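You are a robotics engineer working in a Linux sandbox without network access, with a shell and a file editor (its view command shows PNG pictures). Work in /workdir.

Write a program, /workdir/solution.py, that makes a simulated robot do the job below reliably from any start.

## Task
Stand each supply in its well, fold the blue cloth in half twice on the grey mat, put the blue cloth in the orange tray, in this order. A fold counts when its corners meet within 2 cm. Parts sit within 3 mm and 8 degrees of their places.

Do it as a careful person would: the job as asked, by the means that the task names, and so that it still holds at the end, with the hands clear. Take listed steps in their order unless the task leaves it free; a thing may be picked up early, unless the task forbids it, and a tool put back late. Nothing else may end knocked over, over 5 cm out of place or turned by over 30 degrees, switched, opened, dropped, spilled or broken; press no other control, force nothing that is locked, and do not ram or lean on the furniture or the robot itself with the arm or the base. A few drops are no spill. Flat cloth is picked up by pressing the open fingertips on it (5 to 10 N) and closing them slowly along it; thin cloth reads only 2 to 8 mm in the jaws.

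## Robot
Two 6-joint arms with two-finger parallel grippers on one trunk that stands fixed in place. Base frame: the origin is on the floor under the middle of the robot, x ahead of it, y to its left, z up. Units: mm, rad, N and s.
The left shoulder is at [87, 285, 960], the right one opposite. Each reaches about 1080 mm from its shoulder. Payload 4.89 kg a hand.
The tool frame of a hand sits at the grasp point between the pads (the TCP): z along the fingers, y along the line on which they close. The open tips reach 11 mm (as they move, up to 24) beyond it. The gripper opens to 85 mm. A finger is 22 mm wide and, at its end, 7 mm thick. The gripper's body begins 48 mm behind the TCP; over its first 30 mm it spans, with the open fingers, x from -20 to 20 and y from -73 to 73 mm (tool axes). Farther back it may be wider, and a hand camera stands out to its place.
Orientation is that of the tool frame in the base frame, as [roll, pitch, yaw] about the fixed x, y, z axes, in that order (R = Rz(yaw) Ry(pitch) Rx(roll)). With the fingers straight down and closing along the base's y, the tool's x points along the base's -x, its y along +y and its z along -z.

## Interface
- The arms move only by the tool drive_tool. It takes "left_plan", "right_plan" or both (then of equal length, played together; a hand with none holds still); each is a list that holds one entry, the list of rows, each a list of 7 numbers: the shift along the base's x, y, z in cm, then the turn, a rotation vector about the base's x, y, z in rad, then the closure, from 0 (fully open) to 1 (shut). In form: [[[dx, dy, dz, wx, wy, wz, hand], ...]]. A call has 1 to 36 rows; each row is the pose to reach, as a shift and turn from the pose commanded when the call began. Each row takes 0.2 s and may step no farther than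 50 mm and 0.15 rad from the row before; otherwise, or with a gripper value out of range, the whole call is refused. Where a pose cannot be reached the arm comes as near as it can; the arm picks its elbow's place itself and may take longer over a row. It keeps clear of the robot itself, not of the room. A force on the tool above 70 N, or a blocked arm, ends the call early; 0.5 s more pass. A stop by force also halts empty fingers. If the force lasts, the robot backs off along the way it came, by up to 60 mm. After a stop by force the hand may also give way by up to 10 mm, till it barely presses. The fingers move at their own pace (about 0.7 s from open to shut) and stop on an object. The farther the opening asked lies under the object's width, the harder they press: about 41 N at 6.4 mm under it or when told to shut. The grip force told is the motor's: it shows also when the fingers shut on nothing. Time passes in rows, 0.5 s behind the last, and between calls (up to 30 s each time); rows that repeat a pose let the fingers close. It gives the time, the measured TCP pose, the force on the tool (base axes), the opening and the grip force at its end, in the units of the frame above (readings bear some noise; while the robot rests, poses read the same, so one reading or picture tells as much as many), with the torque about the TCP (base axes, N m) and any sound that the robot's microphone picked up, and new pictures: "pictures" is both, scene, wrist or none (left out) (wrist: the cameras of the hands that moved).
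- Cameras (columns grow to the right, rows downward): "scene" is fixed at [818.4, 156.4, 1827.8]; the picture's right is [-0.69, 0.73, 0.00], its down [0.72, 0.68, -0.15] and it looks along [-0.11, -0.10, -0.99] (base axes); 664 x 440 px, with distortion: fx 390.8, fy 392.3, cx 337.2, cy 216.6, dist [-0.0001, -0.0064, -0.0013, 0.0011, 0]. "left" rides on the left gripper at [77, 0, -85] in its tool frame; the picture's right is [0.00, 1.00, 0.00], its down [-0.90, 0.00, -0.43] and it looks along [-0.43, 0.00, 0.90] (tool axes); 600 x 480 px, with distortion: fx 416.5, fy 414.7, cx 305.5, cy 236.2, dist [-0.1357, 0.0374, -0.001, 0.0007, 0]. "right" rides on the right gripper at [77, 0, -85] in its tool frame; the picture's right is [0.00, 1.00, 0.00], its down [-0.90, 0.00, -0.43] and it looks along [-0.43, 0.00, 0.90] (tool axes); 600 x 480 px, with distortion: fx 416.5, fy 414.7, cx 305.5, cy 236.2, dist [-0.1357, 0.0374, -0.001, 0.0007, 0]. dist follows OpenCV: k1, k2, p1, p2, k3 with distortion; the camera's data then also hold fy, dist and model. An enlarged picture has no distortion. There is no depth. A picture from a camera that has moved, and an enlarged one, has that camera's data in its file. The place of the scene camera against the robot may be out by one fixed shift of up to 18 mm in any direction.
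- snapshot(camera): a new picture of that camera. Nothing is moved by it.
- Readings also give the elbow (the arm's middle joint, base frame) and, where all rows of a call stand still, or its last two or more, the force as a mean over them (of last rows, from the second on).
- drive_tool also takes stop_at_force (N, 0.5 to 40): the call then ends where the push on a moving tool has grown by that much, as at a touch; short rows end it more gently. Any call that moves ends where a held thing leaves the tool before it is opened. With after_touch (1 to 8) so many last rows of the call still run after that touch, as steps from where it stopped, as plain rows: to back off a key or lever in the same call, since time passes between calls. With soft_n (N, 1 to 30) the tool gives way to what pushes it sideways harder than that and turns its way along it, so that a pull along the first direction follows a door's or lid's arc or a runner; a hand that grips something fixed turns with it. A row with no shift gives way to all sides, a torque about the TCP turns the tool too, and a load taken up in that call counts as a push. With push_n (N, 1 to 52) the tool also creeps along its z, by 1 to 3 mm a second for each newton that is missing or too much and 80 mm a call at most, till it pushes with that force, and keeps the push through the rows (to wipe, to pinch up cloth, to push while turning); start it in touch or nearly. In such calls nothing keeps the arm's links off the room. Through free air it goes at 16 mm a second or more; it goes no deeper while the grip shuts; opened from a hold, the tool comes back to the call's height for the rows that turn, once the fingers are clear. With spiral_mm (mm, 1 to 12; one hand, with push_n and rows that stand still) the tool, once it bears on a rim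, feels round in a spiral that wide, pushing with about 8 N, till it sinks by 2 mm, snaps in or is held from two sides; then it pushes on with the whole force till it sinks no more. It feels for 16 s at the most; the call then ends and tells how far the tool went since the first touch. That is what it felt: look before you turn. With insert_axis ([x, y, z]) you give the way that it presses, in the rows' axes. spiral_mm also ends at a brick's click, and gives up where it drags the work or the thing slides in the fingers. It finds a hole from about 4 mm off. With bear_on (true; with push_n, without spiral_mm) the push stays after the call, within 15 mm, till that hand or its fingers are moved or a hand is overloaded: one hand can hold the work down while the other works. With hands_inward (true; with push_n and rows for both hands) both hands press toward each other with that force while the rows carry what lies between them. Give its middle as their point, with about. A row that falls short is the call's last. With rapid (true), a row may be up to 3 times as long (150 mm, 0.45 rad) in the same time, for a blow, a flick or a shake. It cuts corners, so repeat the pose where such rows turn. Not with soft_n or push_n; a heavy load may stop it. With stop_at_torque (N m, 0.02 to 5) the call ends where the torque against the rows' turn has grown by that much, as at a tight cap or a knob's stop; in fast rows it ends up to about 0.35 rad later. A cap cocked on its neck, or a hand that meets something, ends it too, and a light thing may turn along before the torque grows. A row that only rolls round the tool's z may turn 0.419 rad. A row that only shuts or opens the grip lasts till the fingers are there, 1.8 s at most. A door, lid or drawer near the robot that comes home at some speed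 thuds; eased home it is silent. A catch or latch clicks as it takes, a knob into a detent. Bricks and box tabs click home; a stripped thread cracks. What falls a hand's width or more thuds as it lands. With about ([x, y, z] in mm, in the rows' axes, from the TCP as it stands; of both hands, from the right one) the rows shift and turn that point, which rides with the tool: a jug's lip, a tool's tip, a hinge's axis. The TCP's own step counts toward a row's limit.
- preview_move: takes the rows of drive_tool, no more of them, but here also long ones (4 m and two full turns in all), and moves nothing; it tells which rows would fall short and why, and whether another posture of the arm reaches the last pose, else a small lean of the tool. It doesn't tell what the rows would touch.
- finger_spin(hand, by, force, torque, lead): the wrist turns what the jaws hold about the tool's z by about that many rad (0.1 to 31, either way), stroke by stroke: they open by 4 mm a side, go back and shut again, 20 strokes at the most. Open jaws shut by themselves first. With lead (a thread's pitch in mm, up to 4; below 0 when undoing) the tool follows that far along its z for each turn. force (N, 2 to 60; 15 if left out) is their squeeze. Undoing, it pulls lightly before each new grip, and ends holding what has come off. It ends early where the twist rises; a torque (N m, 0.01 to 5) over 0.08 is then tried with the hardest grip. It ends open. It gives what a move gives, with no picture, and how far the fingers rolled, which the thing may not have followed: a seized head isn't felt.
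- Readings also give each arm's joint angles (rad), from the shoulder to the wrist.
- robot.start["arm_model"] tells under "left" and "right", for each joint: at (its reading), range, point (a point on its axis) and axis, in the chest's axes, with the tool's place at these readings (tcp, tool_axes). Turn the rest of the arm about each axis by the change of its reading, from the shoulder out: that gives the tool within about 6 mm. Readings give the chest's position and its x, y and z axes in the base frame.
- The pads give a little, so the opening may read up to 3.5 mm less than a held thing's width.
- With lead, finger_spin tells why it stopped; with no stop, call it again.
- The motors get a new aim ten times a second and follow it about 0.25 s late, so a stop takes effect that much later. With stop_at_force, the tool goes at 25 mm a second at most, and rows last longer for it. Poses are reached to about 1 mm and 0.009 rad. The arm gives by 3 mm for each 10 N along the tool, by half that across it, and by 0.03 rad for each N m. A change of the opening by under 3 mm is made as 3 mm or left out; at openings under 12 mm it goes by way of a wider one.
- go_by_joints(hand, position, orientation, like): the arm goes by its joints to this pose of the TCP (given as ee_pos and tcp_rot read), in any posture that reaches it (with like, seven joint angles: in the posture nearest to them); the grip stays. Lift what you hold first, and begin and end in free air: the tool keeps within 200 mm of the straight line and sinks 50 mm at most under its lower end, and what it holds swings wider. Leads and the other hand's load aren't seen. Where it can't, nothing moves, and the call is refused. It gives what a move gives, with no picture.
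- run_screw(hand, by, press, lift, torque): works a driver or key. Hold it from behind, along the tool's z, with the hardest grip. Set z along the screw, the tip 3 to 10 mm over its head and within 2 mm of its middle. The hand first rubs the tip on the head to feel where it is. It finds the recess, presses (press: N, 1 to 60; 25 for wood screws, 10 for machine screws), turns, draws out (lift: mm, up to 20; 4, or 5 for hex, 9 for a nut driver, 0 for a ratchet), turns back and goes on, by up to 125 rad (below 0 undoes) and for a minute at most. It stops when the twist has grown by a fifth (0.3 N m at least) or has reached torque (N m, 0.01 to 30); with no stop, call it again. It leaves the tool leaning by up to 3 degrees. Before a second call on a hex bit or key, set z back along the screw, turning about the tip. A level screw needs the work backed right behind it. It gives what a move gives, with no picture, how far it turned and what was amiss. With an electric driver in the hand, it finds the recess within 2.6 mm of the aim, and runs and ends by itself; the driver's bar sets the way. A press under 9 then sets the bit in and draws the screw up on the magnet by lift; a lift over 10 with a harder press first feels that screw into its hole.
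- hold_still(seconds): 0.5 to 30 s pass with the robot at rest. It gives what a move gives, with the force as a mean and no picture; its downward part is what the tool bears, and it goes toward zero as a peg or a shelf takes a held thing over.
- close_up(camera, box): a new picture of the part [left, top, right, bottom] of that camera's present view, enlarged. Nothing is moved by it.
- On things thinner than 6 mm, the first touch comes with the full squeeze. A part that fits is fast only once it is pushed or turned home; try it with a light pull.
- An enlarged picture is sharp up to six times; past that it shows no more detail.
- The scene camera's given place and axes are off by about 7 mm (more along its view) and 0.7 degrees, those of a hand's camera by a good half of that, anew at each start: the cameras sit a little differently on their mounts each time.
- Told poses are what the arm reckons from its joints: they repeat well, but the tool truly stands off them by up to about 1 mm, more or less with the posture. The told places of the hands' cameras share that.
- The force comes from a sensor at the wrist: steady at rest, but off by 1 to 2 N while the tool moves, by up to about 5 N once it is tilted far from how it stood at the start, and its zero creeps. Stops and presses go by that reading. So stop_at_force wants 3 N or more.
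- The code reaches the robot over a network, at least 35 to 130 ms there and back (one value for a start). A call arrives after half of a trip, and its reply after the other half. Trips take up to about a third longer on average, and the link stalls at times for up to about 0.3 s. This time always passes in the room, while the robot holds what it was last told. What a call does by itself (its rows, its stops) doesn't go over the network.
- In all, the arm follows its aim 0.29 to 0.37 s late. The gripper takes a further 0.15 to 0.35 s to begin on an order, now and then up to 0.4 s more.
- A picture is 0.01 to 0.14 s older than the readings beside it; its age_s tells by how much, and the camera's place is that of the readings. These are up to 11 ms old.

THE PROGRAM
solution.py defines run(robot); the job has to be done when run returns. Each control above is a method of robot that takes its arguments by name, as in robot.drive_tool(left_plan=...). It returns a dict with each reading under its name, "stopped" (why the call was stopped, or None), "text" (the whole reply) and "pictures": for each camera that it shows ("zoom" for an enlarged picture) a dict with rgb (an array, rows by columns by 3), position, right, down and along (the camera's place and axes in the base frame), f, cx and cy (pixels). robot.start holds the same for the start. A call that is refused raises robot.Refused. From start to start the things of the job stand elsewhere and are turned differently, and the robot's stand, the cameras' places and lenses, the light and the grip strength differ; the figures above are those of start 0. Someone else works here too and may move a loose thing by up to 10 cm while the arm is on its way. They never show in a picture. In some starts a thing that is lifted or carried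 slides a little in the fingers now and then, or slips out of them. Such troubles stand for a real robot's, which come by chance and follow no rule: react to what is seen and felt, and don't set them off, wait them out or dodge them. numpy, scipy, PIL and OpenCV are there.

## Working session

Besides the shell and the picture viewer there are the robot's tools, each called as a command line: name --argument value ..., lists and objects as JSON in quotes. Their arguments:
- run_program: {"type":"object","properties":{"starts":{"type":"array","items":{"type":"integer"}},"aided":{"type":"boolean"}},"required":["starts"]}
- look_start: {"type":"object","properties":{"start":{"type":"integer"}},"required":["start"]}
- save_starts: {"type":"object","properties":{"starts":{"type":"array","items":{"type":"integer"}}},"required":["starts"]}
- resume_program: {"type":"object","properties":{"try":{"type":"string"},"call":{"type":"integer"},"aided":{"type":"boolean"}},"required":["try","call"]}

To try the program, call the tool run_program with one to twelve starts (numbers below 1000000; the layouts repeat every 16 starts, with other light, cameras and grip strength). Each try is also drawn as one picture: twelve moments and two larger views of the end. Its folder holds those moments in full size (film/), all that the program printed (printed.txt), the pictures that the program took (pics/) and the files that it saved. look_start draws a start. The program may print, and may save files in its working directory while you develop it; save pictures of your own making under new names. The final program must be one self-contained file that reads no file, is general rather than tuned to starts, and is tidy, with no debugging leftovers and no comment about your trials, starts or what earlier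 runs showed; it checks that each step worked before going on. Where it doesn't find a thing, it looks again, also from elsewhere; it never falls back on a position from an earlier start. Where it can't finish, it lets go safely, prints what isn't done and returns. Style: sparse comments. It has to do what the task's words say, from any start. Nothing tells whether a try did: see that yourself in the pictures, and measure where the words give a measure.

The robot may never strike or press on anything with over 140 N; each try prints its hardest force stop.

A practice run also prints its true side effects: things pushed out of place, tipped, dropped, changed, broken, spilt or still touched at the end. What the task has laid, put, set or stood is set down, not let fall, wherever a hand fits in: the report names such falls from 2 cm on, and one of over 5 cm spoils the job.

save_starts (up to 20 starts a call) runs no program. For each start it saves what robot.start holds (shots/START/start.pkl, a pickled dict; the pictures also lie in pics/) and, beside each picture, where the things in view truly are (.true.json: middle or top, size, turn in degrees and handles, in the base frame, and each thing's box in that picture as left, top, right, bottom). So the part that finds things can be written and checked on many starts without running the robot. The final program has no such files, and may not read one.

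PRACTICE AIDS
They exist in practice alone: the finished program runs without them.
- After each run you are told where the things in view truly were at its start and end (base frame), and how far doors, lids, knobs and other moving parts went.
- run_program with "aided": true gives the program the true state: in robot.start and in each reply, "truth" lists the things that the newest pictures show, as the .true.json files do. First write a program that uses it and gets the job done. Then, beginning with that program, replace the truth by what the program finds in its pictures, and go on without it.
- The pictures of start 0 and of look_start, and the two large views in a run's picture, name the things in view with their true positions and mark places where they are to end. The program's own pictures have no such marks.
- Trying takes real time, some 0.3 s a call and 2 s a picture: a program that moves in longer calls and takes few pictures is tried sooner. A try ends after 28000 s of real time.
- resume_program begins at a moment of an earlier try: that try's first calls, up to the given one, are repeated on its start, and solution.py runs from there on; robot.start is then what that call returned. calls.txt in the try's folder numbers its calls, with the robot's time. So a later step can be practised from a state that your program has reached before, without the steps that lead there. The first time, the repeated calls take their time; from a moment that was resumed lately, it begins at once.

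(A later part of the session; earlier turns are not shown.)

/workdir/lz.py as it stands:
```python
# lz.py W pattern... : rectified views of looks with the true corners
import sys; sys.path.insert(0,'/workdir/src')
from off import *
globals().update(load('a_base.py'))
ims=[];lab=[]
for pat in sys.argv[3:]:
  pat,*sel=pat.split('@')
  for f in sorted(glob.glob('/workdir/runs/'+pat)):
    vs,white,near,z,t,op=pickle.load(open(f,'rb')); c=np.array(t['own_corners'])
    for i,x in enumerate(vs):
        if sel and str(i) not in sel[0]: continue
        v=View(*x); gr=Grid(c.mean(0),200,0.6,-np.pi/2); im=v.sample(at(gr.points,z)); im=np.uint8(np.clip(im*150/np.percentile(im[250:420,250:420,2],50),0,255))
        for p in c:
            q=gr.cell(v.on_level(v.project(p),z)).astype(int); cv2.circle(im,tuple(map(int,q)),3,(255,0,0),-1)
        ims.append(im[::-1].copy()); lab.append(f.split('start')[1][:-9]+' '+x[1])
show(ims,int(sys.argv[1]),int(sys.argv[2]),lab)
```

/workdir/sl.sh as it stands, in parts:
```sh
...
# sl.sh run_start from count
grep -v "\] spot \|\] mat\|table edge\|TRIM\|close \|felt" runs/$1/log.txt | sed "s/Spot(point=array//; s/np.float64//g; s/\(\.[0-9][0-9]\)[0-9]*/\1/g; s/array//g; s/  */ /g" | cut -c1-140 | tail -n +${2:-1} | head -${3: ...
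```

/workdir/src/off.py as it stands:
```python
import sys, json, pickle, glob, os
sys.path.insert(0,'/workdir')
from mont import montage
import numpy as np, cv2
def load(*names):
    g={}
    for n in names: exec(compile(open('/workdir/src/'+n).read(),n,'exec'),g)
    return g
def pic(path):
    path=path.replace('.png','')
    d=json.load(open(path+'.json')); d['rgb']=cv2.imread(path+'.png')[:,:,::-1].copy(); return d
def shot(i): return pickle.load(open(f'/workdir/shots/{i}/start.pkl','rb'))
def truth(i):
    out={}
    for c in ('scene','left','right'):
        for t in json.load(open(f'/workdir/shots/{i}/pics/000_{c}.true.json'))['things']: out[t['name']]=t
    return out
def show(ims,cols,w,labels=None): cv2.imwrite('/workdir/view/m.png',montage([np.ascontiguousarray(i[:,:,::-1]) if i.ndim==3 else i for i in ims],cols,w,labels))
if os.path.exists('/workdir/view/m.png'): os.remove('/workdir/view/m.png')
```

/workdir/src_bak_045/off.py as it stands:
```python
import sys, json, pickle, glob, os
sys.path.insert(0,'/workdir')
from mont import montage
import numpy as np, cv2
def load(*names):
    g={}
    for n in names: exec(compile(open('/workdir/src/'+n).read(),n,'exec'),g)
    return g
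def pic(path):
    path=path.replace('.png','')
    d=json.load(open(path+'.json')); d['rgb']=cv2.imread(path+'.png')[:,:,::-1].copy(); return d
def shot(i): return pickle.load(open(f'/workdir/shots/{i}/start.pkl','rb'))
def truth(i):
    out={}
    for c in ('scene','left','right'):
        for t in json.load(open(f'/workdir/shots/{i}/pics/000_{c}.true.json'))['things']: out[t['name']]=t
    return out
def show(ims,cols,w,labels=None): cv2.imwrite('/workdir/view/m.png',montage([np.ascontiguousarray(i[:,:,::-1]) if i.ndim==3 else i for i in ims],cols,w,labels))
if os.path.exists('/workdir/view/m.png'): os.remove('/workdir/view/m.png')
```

View /workdir/view/m.png

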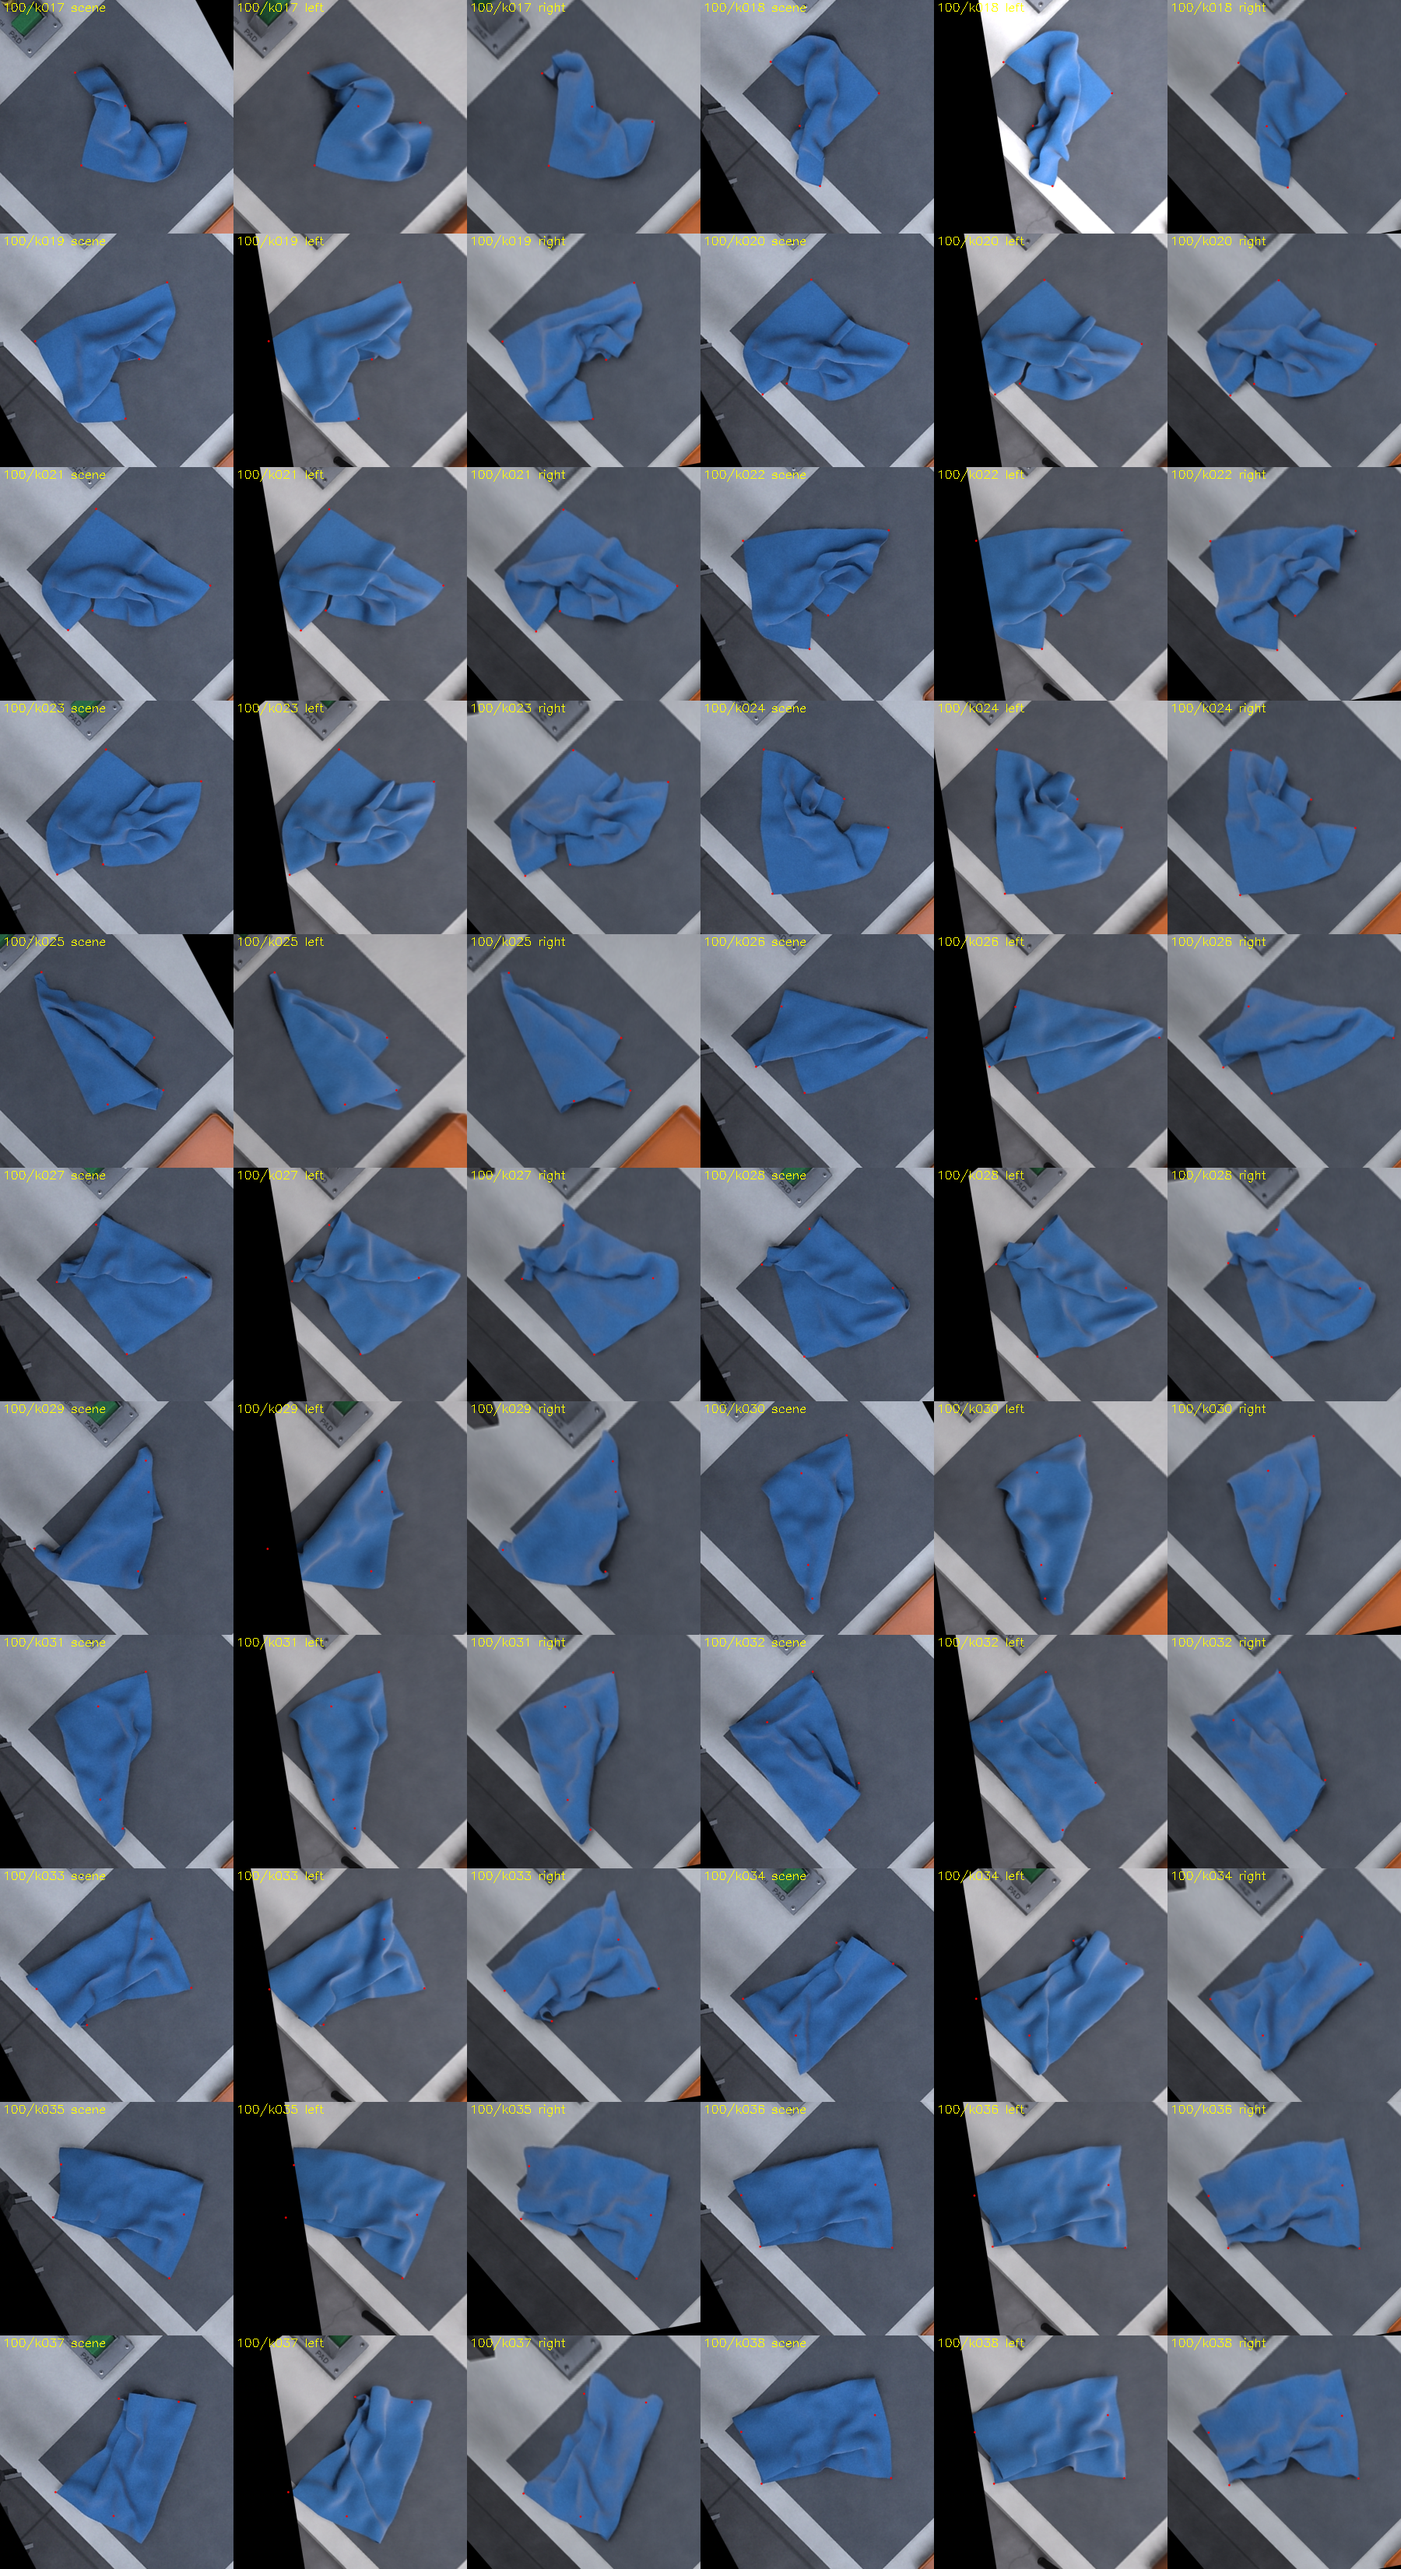

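```bash
cd /workdir && for s in 70 75; do echo == $s; grep -n "SEEN\|MOVE\|blunt\|QUAD\|overhang\|REL\|at edge\|flat pinch\|laid" runs/046_start$s/log.txt | cut -c1-250 | sed 's/array//g; s/np.float64//g; s/  */ /g' | head -32; done; ls runs/046_start70/*look* runs/046_start75/*look*
```

```text
== 70
141:[868] SEEN k27 [791. -39.] [183. 168.] 0.26 764 78 743|785 -15 743|860 -85 743|682 -43 743 open 0.3 gaps 95 183 146 103 189 107
144:[869] MOVE 4.81 (250.0, 250.0) [([706., -48.]), ([838., -92.])]
152:[1070] SEEN k28 [730. -39.] [255. 254.] 0.96 840 101 743|846 -139 743|612 -167 751|594 70 743 open 0.95 gaps 240 238 248 236 352 327
153:[1070] blunt [-19. -11. 3. -11. -inf -inf -inf -inf] 0.96
161:[1173] SEEN k29 [786. -50.] [258. 256.] 1.02 795 -229 743|608 -55 741|783 128 746|967 -44 743 open 1.0 gaps 255 252 253 253 357 359
162:[1173] blunt [-13. -9. -11. -9. -inf -inf -inf -inf] 1.02
163:[1173] QUAD [250. 252. 252. 249.] [352. 358.]
167:[1210] REL edge 124 -128 0|-124 -124 -15|-125 128 -10|125 125 0 0.97 gaps 248 250 253 252 357 352
169:[1222] SEEN k30 [711. -52.] [257. 251.] 0.99 838 -176 743|590 -174 728|587 78 733|837 77 743 open 0.97 gaps 248 250 253 252 357 352
170:[1222] seen overhang [ 5.336 16.35 ]
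171:[1222] overhang [15.215 16.435] [ 585. 69. 585. -180. 838. -176. 834. 76.]
172:[1230|551.3] at edge: L(611.4 50.2 743.2;-1.55 1.42 0.04) F(3.6 -0.9 -0.3) w75.2 R(617.5 -159.3 743.7;1.59 1.27 0.02) F(0.4 0.8 -2.2) w75.2 ('838 -176 743|590 -174 728|587 78 733|837 77 743', 0.97, 750.0)
173:[1244|555.9] flat pinch: L(597.7 49.0 743.0;-1.55 1.42 0.04) F(5.0 -1.1 0.4) w1.5 R(598.9 -159.7 743.6;1.59 1.27 0.02) F(1.0 0.9 -2.3) w2.0 ('838 -176 743|585 -175 749|586 78 746|837 77 743', 0.98, 750.0)
174:[1271|561.8] laid: L(820.4 55.4 759.6;-1.54 -0.03 -0.00) F(-0.2 -1.4 -0.3) w1.5 R(823.2 -155.6 759.7;1.59 -0.03 -0.00) F(-0.1 0.4 0.1) w2.0 ('838 -176 743|825 -171 777|823 84 769|837 77 743', 0.48, 778.0)
175:[1290] SEEN k31 [785. -48.] [260. 127.] 0.5 838 -176 743|851 -167 755|836 84 748|837 77 743 open 0.52 gaps 20 9 253 252 260 245
176:[1292] REL F1 -3 -130 0|10 -122 12|-4 130 5|-3 123 0 0.52 gaps 20 9 253 252 260 245
180:[1327] REL P1 -3 -131 0|10 -122 12|-4 130 2|-3 123 0 0.52 gaps 20 7 254 253 261 246
186:[1367] REL edge 130 -19 0|122 -5 12|-129 11 0|-122 12 -2 0.51 gaps 20 7 254 252 261 245
188:[1375] SEEN k33 [714. -52.] [259. 129.] 0.51 846 -13 743|838 1 755|587 15 743|594 16 741 open 0.51 gaps 20 7 254 252 261 245
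189:[1375] seen overhang [14.546 18.736]
190:[1375] overhang [14.09 16.088] [ 586. 12. 585. -110. 839. -122. 846. 3.]
191:[1380|627.2] at edge: L(609.5 -10.9 744.1;-1.79 1.38 -0.36) F(4.8 -1.4 -0.7) w75.2 R(616.7 -87.0 745.5;1.80 1.06 0.48) F(0.4 0.2 -1.8) w75.2 ('846 -13 743|838 1 755|587 15 743|594 16 741', 0.51, 759.0)
192:[1396|636.3] flat pinch: L(596.0 -8.4 744.1;-1.79 1.38 -0.36) F(5.1 -1.6 -0.6) w2.9 R(594.3 -90.1 745.5;1.80 1.06 0.48) F(1.2 0.5 -1.3) w2.9 ('845 -13 743|837 1 755|586 15 745|593 16 743', 0.52, 759.0)
193:[1415|642.5] laid: L(831.6 -16.4 762.3;-1.60 -0.03 -0.22) F(0.6 -4.4 2.2) w2.9 R(823.8 -100.4 763.3;1.45 -0.28 0.46) F(-0.3 2.8 0.8) w2.9 ('856 -15 743|847 1 753|833 7 769|831 8 767', 0.26, 777.0)
194:[1432] SEEN k34 [788. -54.] [130. 129.] 0.26 856 -15 743|851 2 748|857 1 752|846 4 752 open 0.27 gaps 18 11 23 7 18 7
195:[1433] REL F2 3 -13 0|-1 4 5|5 3 9|-6 6 9 0.27 gaps 18 11 23 7 18 7
197:[1445] REL P2 3 -13 0|-1 4 4|5 3 8|-7 6 8 0.27 gaps 18 12 23 7 18 7
203:[1517] REL edge 7 12 -4|-3 -4 1|-5 1 4|1 -10 3 0.27 gaps 19 13 24 7 18 7
205:[1526] SEEN k36 [662. -53.] [130. 128.] 0.26 583 -38 739|574 -54 744|571 -49 747|578 -60 746 open 0.27 gaps 19 13 24 7 18 7
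207:[1532|708.9] at edge: R(611.5 -51.1 743.7;-1.56 1.42 0.01) F(0.7 1.0 -2.4) w75.2 ('583 -38 739|574 -54 744|571 -49 747|578 -60 746', 0.27, 763.0)
208:[1576|723.2] flat pinch: R(597.3 -51.8 743.6;-1.56 1.42 0.02) F(1.3 1.2 -2.3) w4.8 ('581 -38 745|573 -54 747|570 -49 748|577 -61 749', 0.27, 762.0)
210:[1660|739.0] laid: R(757.6 -323.9 759.6;-2.35 0.48 -0.47) F(0.2 0.3 -0.8) w4.8 ('760 -306 772|745 -313 780|748 -310 782|743 -323 777', 0.26, 782.0)
== 75
78:[527] SEEN k17 [ 853. -188.] [218. 143.] 0.31 856 -70 752|832 -152 743|940 -272 753|782 -162 743 open 0.34 gaps 86 193 118 162 219 51
81:[528] MOVE 3.14 (250.0, 250.0) [([ 800., -179.]), ([ 915., -272.])]
84:[628] SEEN k18 [ 846. -190.] [225. 134.] 0.3 846 -69 745|810 -156 743|934 -287 750|773 -168 743 open 0.33 gaps 94 200 123 181 235 39
87:[628] MOVE 0.82 (250.0, 250.0) [([867., -88.]), ([ 795., -176.])]
94:[831] SEEN k19 [ 782. -138.] [249. 228.] 0.79 910 -29 743|869 -262 743|662 -249 743|686 -2 749 open 0.77 gaps 237 248 226 207 332 318
95:[831] blunt [-12. -14. -10. -8. -inf -inf -inf -inf] 0.79
96:[831] QUAD [249. 201. 229. 202.] [317. 309.]
98:[868] SEEN k20 [ 778. -142.] [254. 233.] 0.85 915 -38 743|867 -265 743|648 -248 743|685 2 743 open 0.83 gaps 232 253 233 220 340 323
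99:[869] blunt [-12. -13. -8. -10. -21. -23. 19. -4.] 0.85
107:[967] SEEN k21 [ 777. -162.] [257. 256.] 1.03 791 -339 743|600 -175 741|764 15 743|957 -146 743 open 1.0 gaps 252 251 255 251 355 358
108:[967] blunt [-12. -12. -12. -13. -inf -inf -inf -inf] 1.03
109:[967] QUAD [250. 250. 254. 250.] [357. 353.]
114:[1004] REL edge 119 -139 0|-130 -94 -9|-119 118 -8|131 115 0 0.93 gaps 253 250 254 212 350 334
116:[1015] SEEN k22 [ 708. -148.] [253. 252.] 0.96 827 -281 743|578 -236 734|589 -24 735|839 -27 743 open 0.93 gaps 253 250 254 212 350 334
117:[1015] seen overhang [11.69 20.76]
118:[1015] overhang [13.351 18.408] [ 587. -24. 581. -240. 828. -280. 840. -30.]
119:[1023|382.2] at edge: L(609.1 -46.5 743.7;-1.78 1.38 -0.34) F(0.3 0.4 -0.5) w75.2 R(615.4 -225.8 742.9;1.41 1.25 -0.20) F(2.2 1.6 -0.7) w75.2 ('827 -281 743|578 -236 734|589 -24 735|839 -27 743', 0.93, 758.0)
120:[1100|406.3] flat pinch: L(595.5 -44.7 743.5;-1.78 1.38 -0.34) F(0.7 0.3 -0.6) w1.6 R(597.2 -222.8 743.4;1.41 1.25 -0.20) F(2.9 1.5 -0.8) w3.2 ('825 -282 743|577 -236 749|586 -23 745|839 -27 743', 0.93, 757.0)
121:[1134|413.0] laid: L(827.9 -49.6 761.4;-1.59 -0.03 -0.22) F(-0.1 0.6 0.1) w1.6 R(812.4 -257.9 759.0;1.41 -0.33 0.06) F(-0.9 0.1 0.7) w1.6 ('834 -281 743|821 -251 783|829 -28 769|840 -28 747', 0.5, 783.0)
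122:[1160] SEEN k23 [ 777. -153.] [259. 130.] 0.51 834 -281 743|842 -252 754|839 -28 751|841 -27 743 open 0.51 gaps 32 8 254 224 253 225
123:[1162] REL F1 -5 -134 0|3 -105 11|-0 119 8|2 120 0 0.51 gaps 32 8 254 224 253 225
127:[1197] REL P1 -5 -134 0|3 -105 11|-0 119 7|2 120 0 0.51 gaps 32 7 254 224 253 225
133:[1244] REL edge -134 4 -6|-106 -4 10|119 1 6|121 -1 0 0.51 gaps 32 6 254 226 253 227
134:[1255] SEEN k25 [ 713. -145.] [259. 129.] 0.51 586 -204 737|613 -212 753|839 -208 749|840 -210 743 open 0.51 gaps 32 6 254 226 253 227
135:[1255] seen overhang [16.364 11.26 ]
136:[1255] overhang [18.497 10.932] [ 581. -84. 589. -207. 841. -209. 841. -84.]
140:[1271] REL edge -132 10 -11|-108 1 10|120 -5 6|120 -7 0 0.51 gaps 33 6 252 227 252 227
142:[1279] SEEN k26 [ 711. -148.] [258. 129.] 0.5 584 -202 732|608 -211 753|835 -217 749|835 -219 743 open 0.51 gaps 33 6 252 227 252 227
143:[1279] seen overhang [15.716 11.76 ]
144:[1279] overhang [17.074 15.115] [ 583. -81. 585. -204. 837. -219. 843. -94.]
145:[1285|499.0] at edge: L(605.4 -106.1 743.4;-2.00 1.26 -0.68) F(-0.3 0.9 -0.6) w75.2 R(617.4 -183.8 743.9;1.65 1.11 0.21) F(2.0 1.0 -0.7) w74.9 ('584 -202 732|608 -211 753|835 -217 749|835 -219 743', 0.51, 763.0)
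146:[1293|503.5] flat pinch: L(592.5 -102.1 743.6;-2.00 1.27 -0.68) F(1.1 0.0 -0.2) w8.5 R(595.3 -184.1 744.6;1.65 1.11 0.21) F(1.9 1.1 -0.6) w1.6 ('581 -202 751|607 -212 753|833 -216 749|834 -218 743', 0.51, 763.0)
runs/046_start70/k027_look.pkl
runs/046_start70/k028_look.pkl
runs/046_start70/k029_look.pkl
runs/046_start70/k030_look.pkl
runs/046_start70/k031_look.pkl
runs/046_start70/k033_look.pkl
runs/046_start70/k034_look.pkl
runs/046_start70/k036_look.pkl
runs/046_start75/k017_look.pkl
runs/046_start75/k018_look.pkl
runs/046_start75/k019_look.pkl
runs/046_start75/k020_look.pkl
runs/046_start75/k021_look.pkl
runs/046_start75/k022_look.pkl
runs/046_start75/k023_look.pkl
runs/046_start75/k025_look.pkl
runs/046_start75/k026_look.pkl
runs/046_start75/k027_look.pkl
runs/046_start75/k029_look.pkl
```

```bash
cd /workdir && sed -n 109,114p runs/046_start75/log.txt | cut -c1-260; sed -n 163,168p runs/046_start70/log.txt | cut -c1-260;  python3 lz.py 3 450 '046_start75/k02[123]*look*' '046_start70/k03[01]*look*' | tail -2
```

```text
[967] QUAD [250. 250. 254. 250.] [357. 353.]
[969] costs {0: np.float64(1.0984000000000003), -55: np.float64(1.2872000000000003), 55: np.float64(1.0500000000000003)}
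[969] shove inf 2 ((array([ 709.657, -150.495]), np.float64(0.7022582025885411)),)
[969] shove 0.64 2 ((array([ 709.657, -150.495]), np.float64(0.7022582025885411)),)
[998|368.5] slid: R(792.6 -150.9 735.8;0.00 -0.08 -0.00) F(0.8 -0.1 2.4) w70.4 L(632.0 -150.7 734.2;0.00 0.18 0.00) F(0.8 1.3 5.6) w71.3 ('827 -280 743|578 -235 734|589 -25 735|839 -28 743', 0.93, 758.0)
[1004] REL edge 119 -139 0|-130 -94 -9|-119 118 -8|131 115 0  0.93 gaps 253 250 254 212 350 334
[1173] QUAD [250. 252. 252. 249.] [352. 358.]
[1175] costs {0: np.float64(1.0500000000000003), -55: np.float64(1.1468000000000003), 55: np.float64(1.0984000000000003)}
[1175] shove 0.0 2 ((array([710.066, -51.173]), np.float64(0.7601753638150068)),)
[1205|538.0] slid: R(710.8 -138.7 734.8;1.58 -0.00 0.00) F(0.3 -0.7 3.1) w70.4 L(709.6 36.5 736.3;-1.57 0.00 0.01) F(1.6 -1.0 3.9) w70.8 ('838 -176 743|590 -174 728|587 78 733|838 77 743', 0.98, 750.0)
[1210] REL edge 124 -128 0|-124 -124 -15|-125 128 -10|125 125 0  0.97 gaps 248 250 253 252 357 352
[1215] TRIM [-0.274  0.191 -1.914  0.002 -0.002 -0.003] [-0.135 -0.325 -1.762 -0.    -0.001 -0.003]
```

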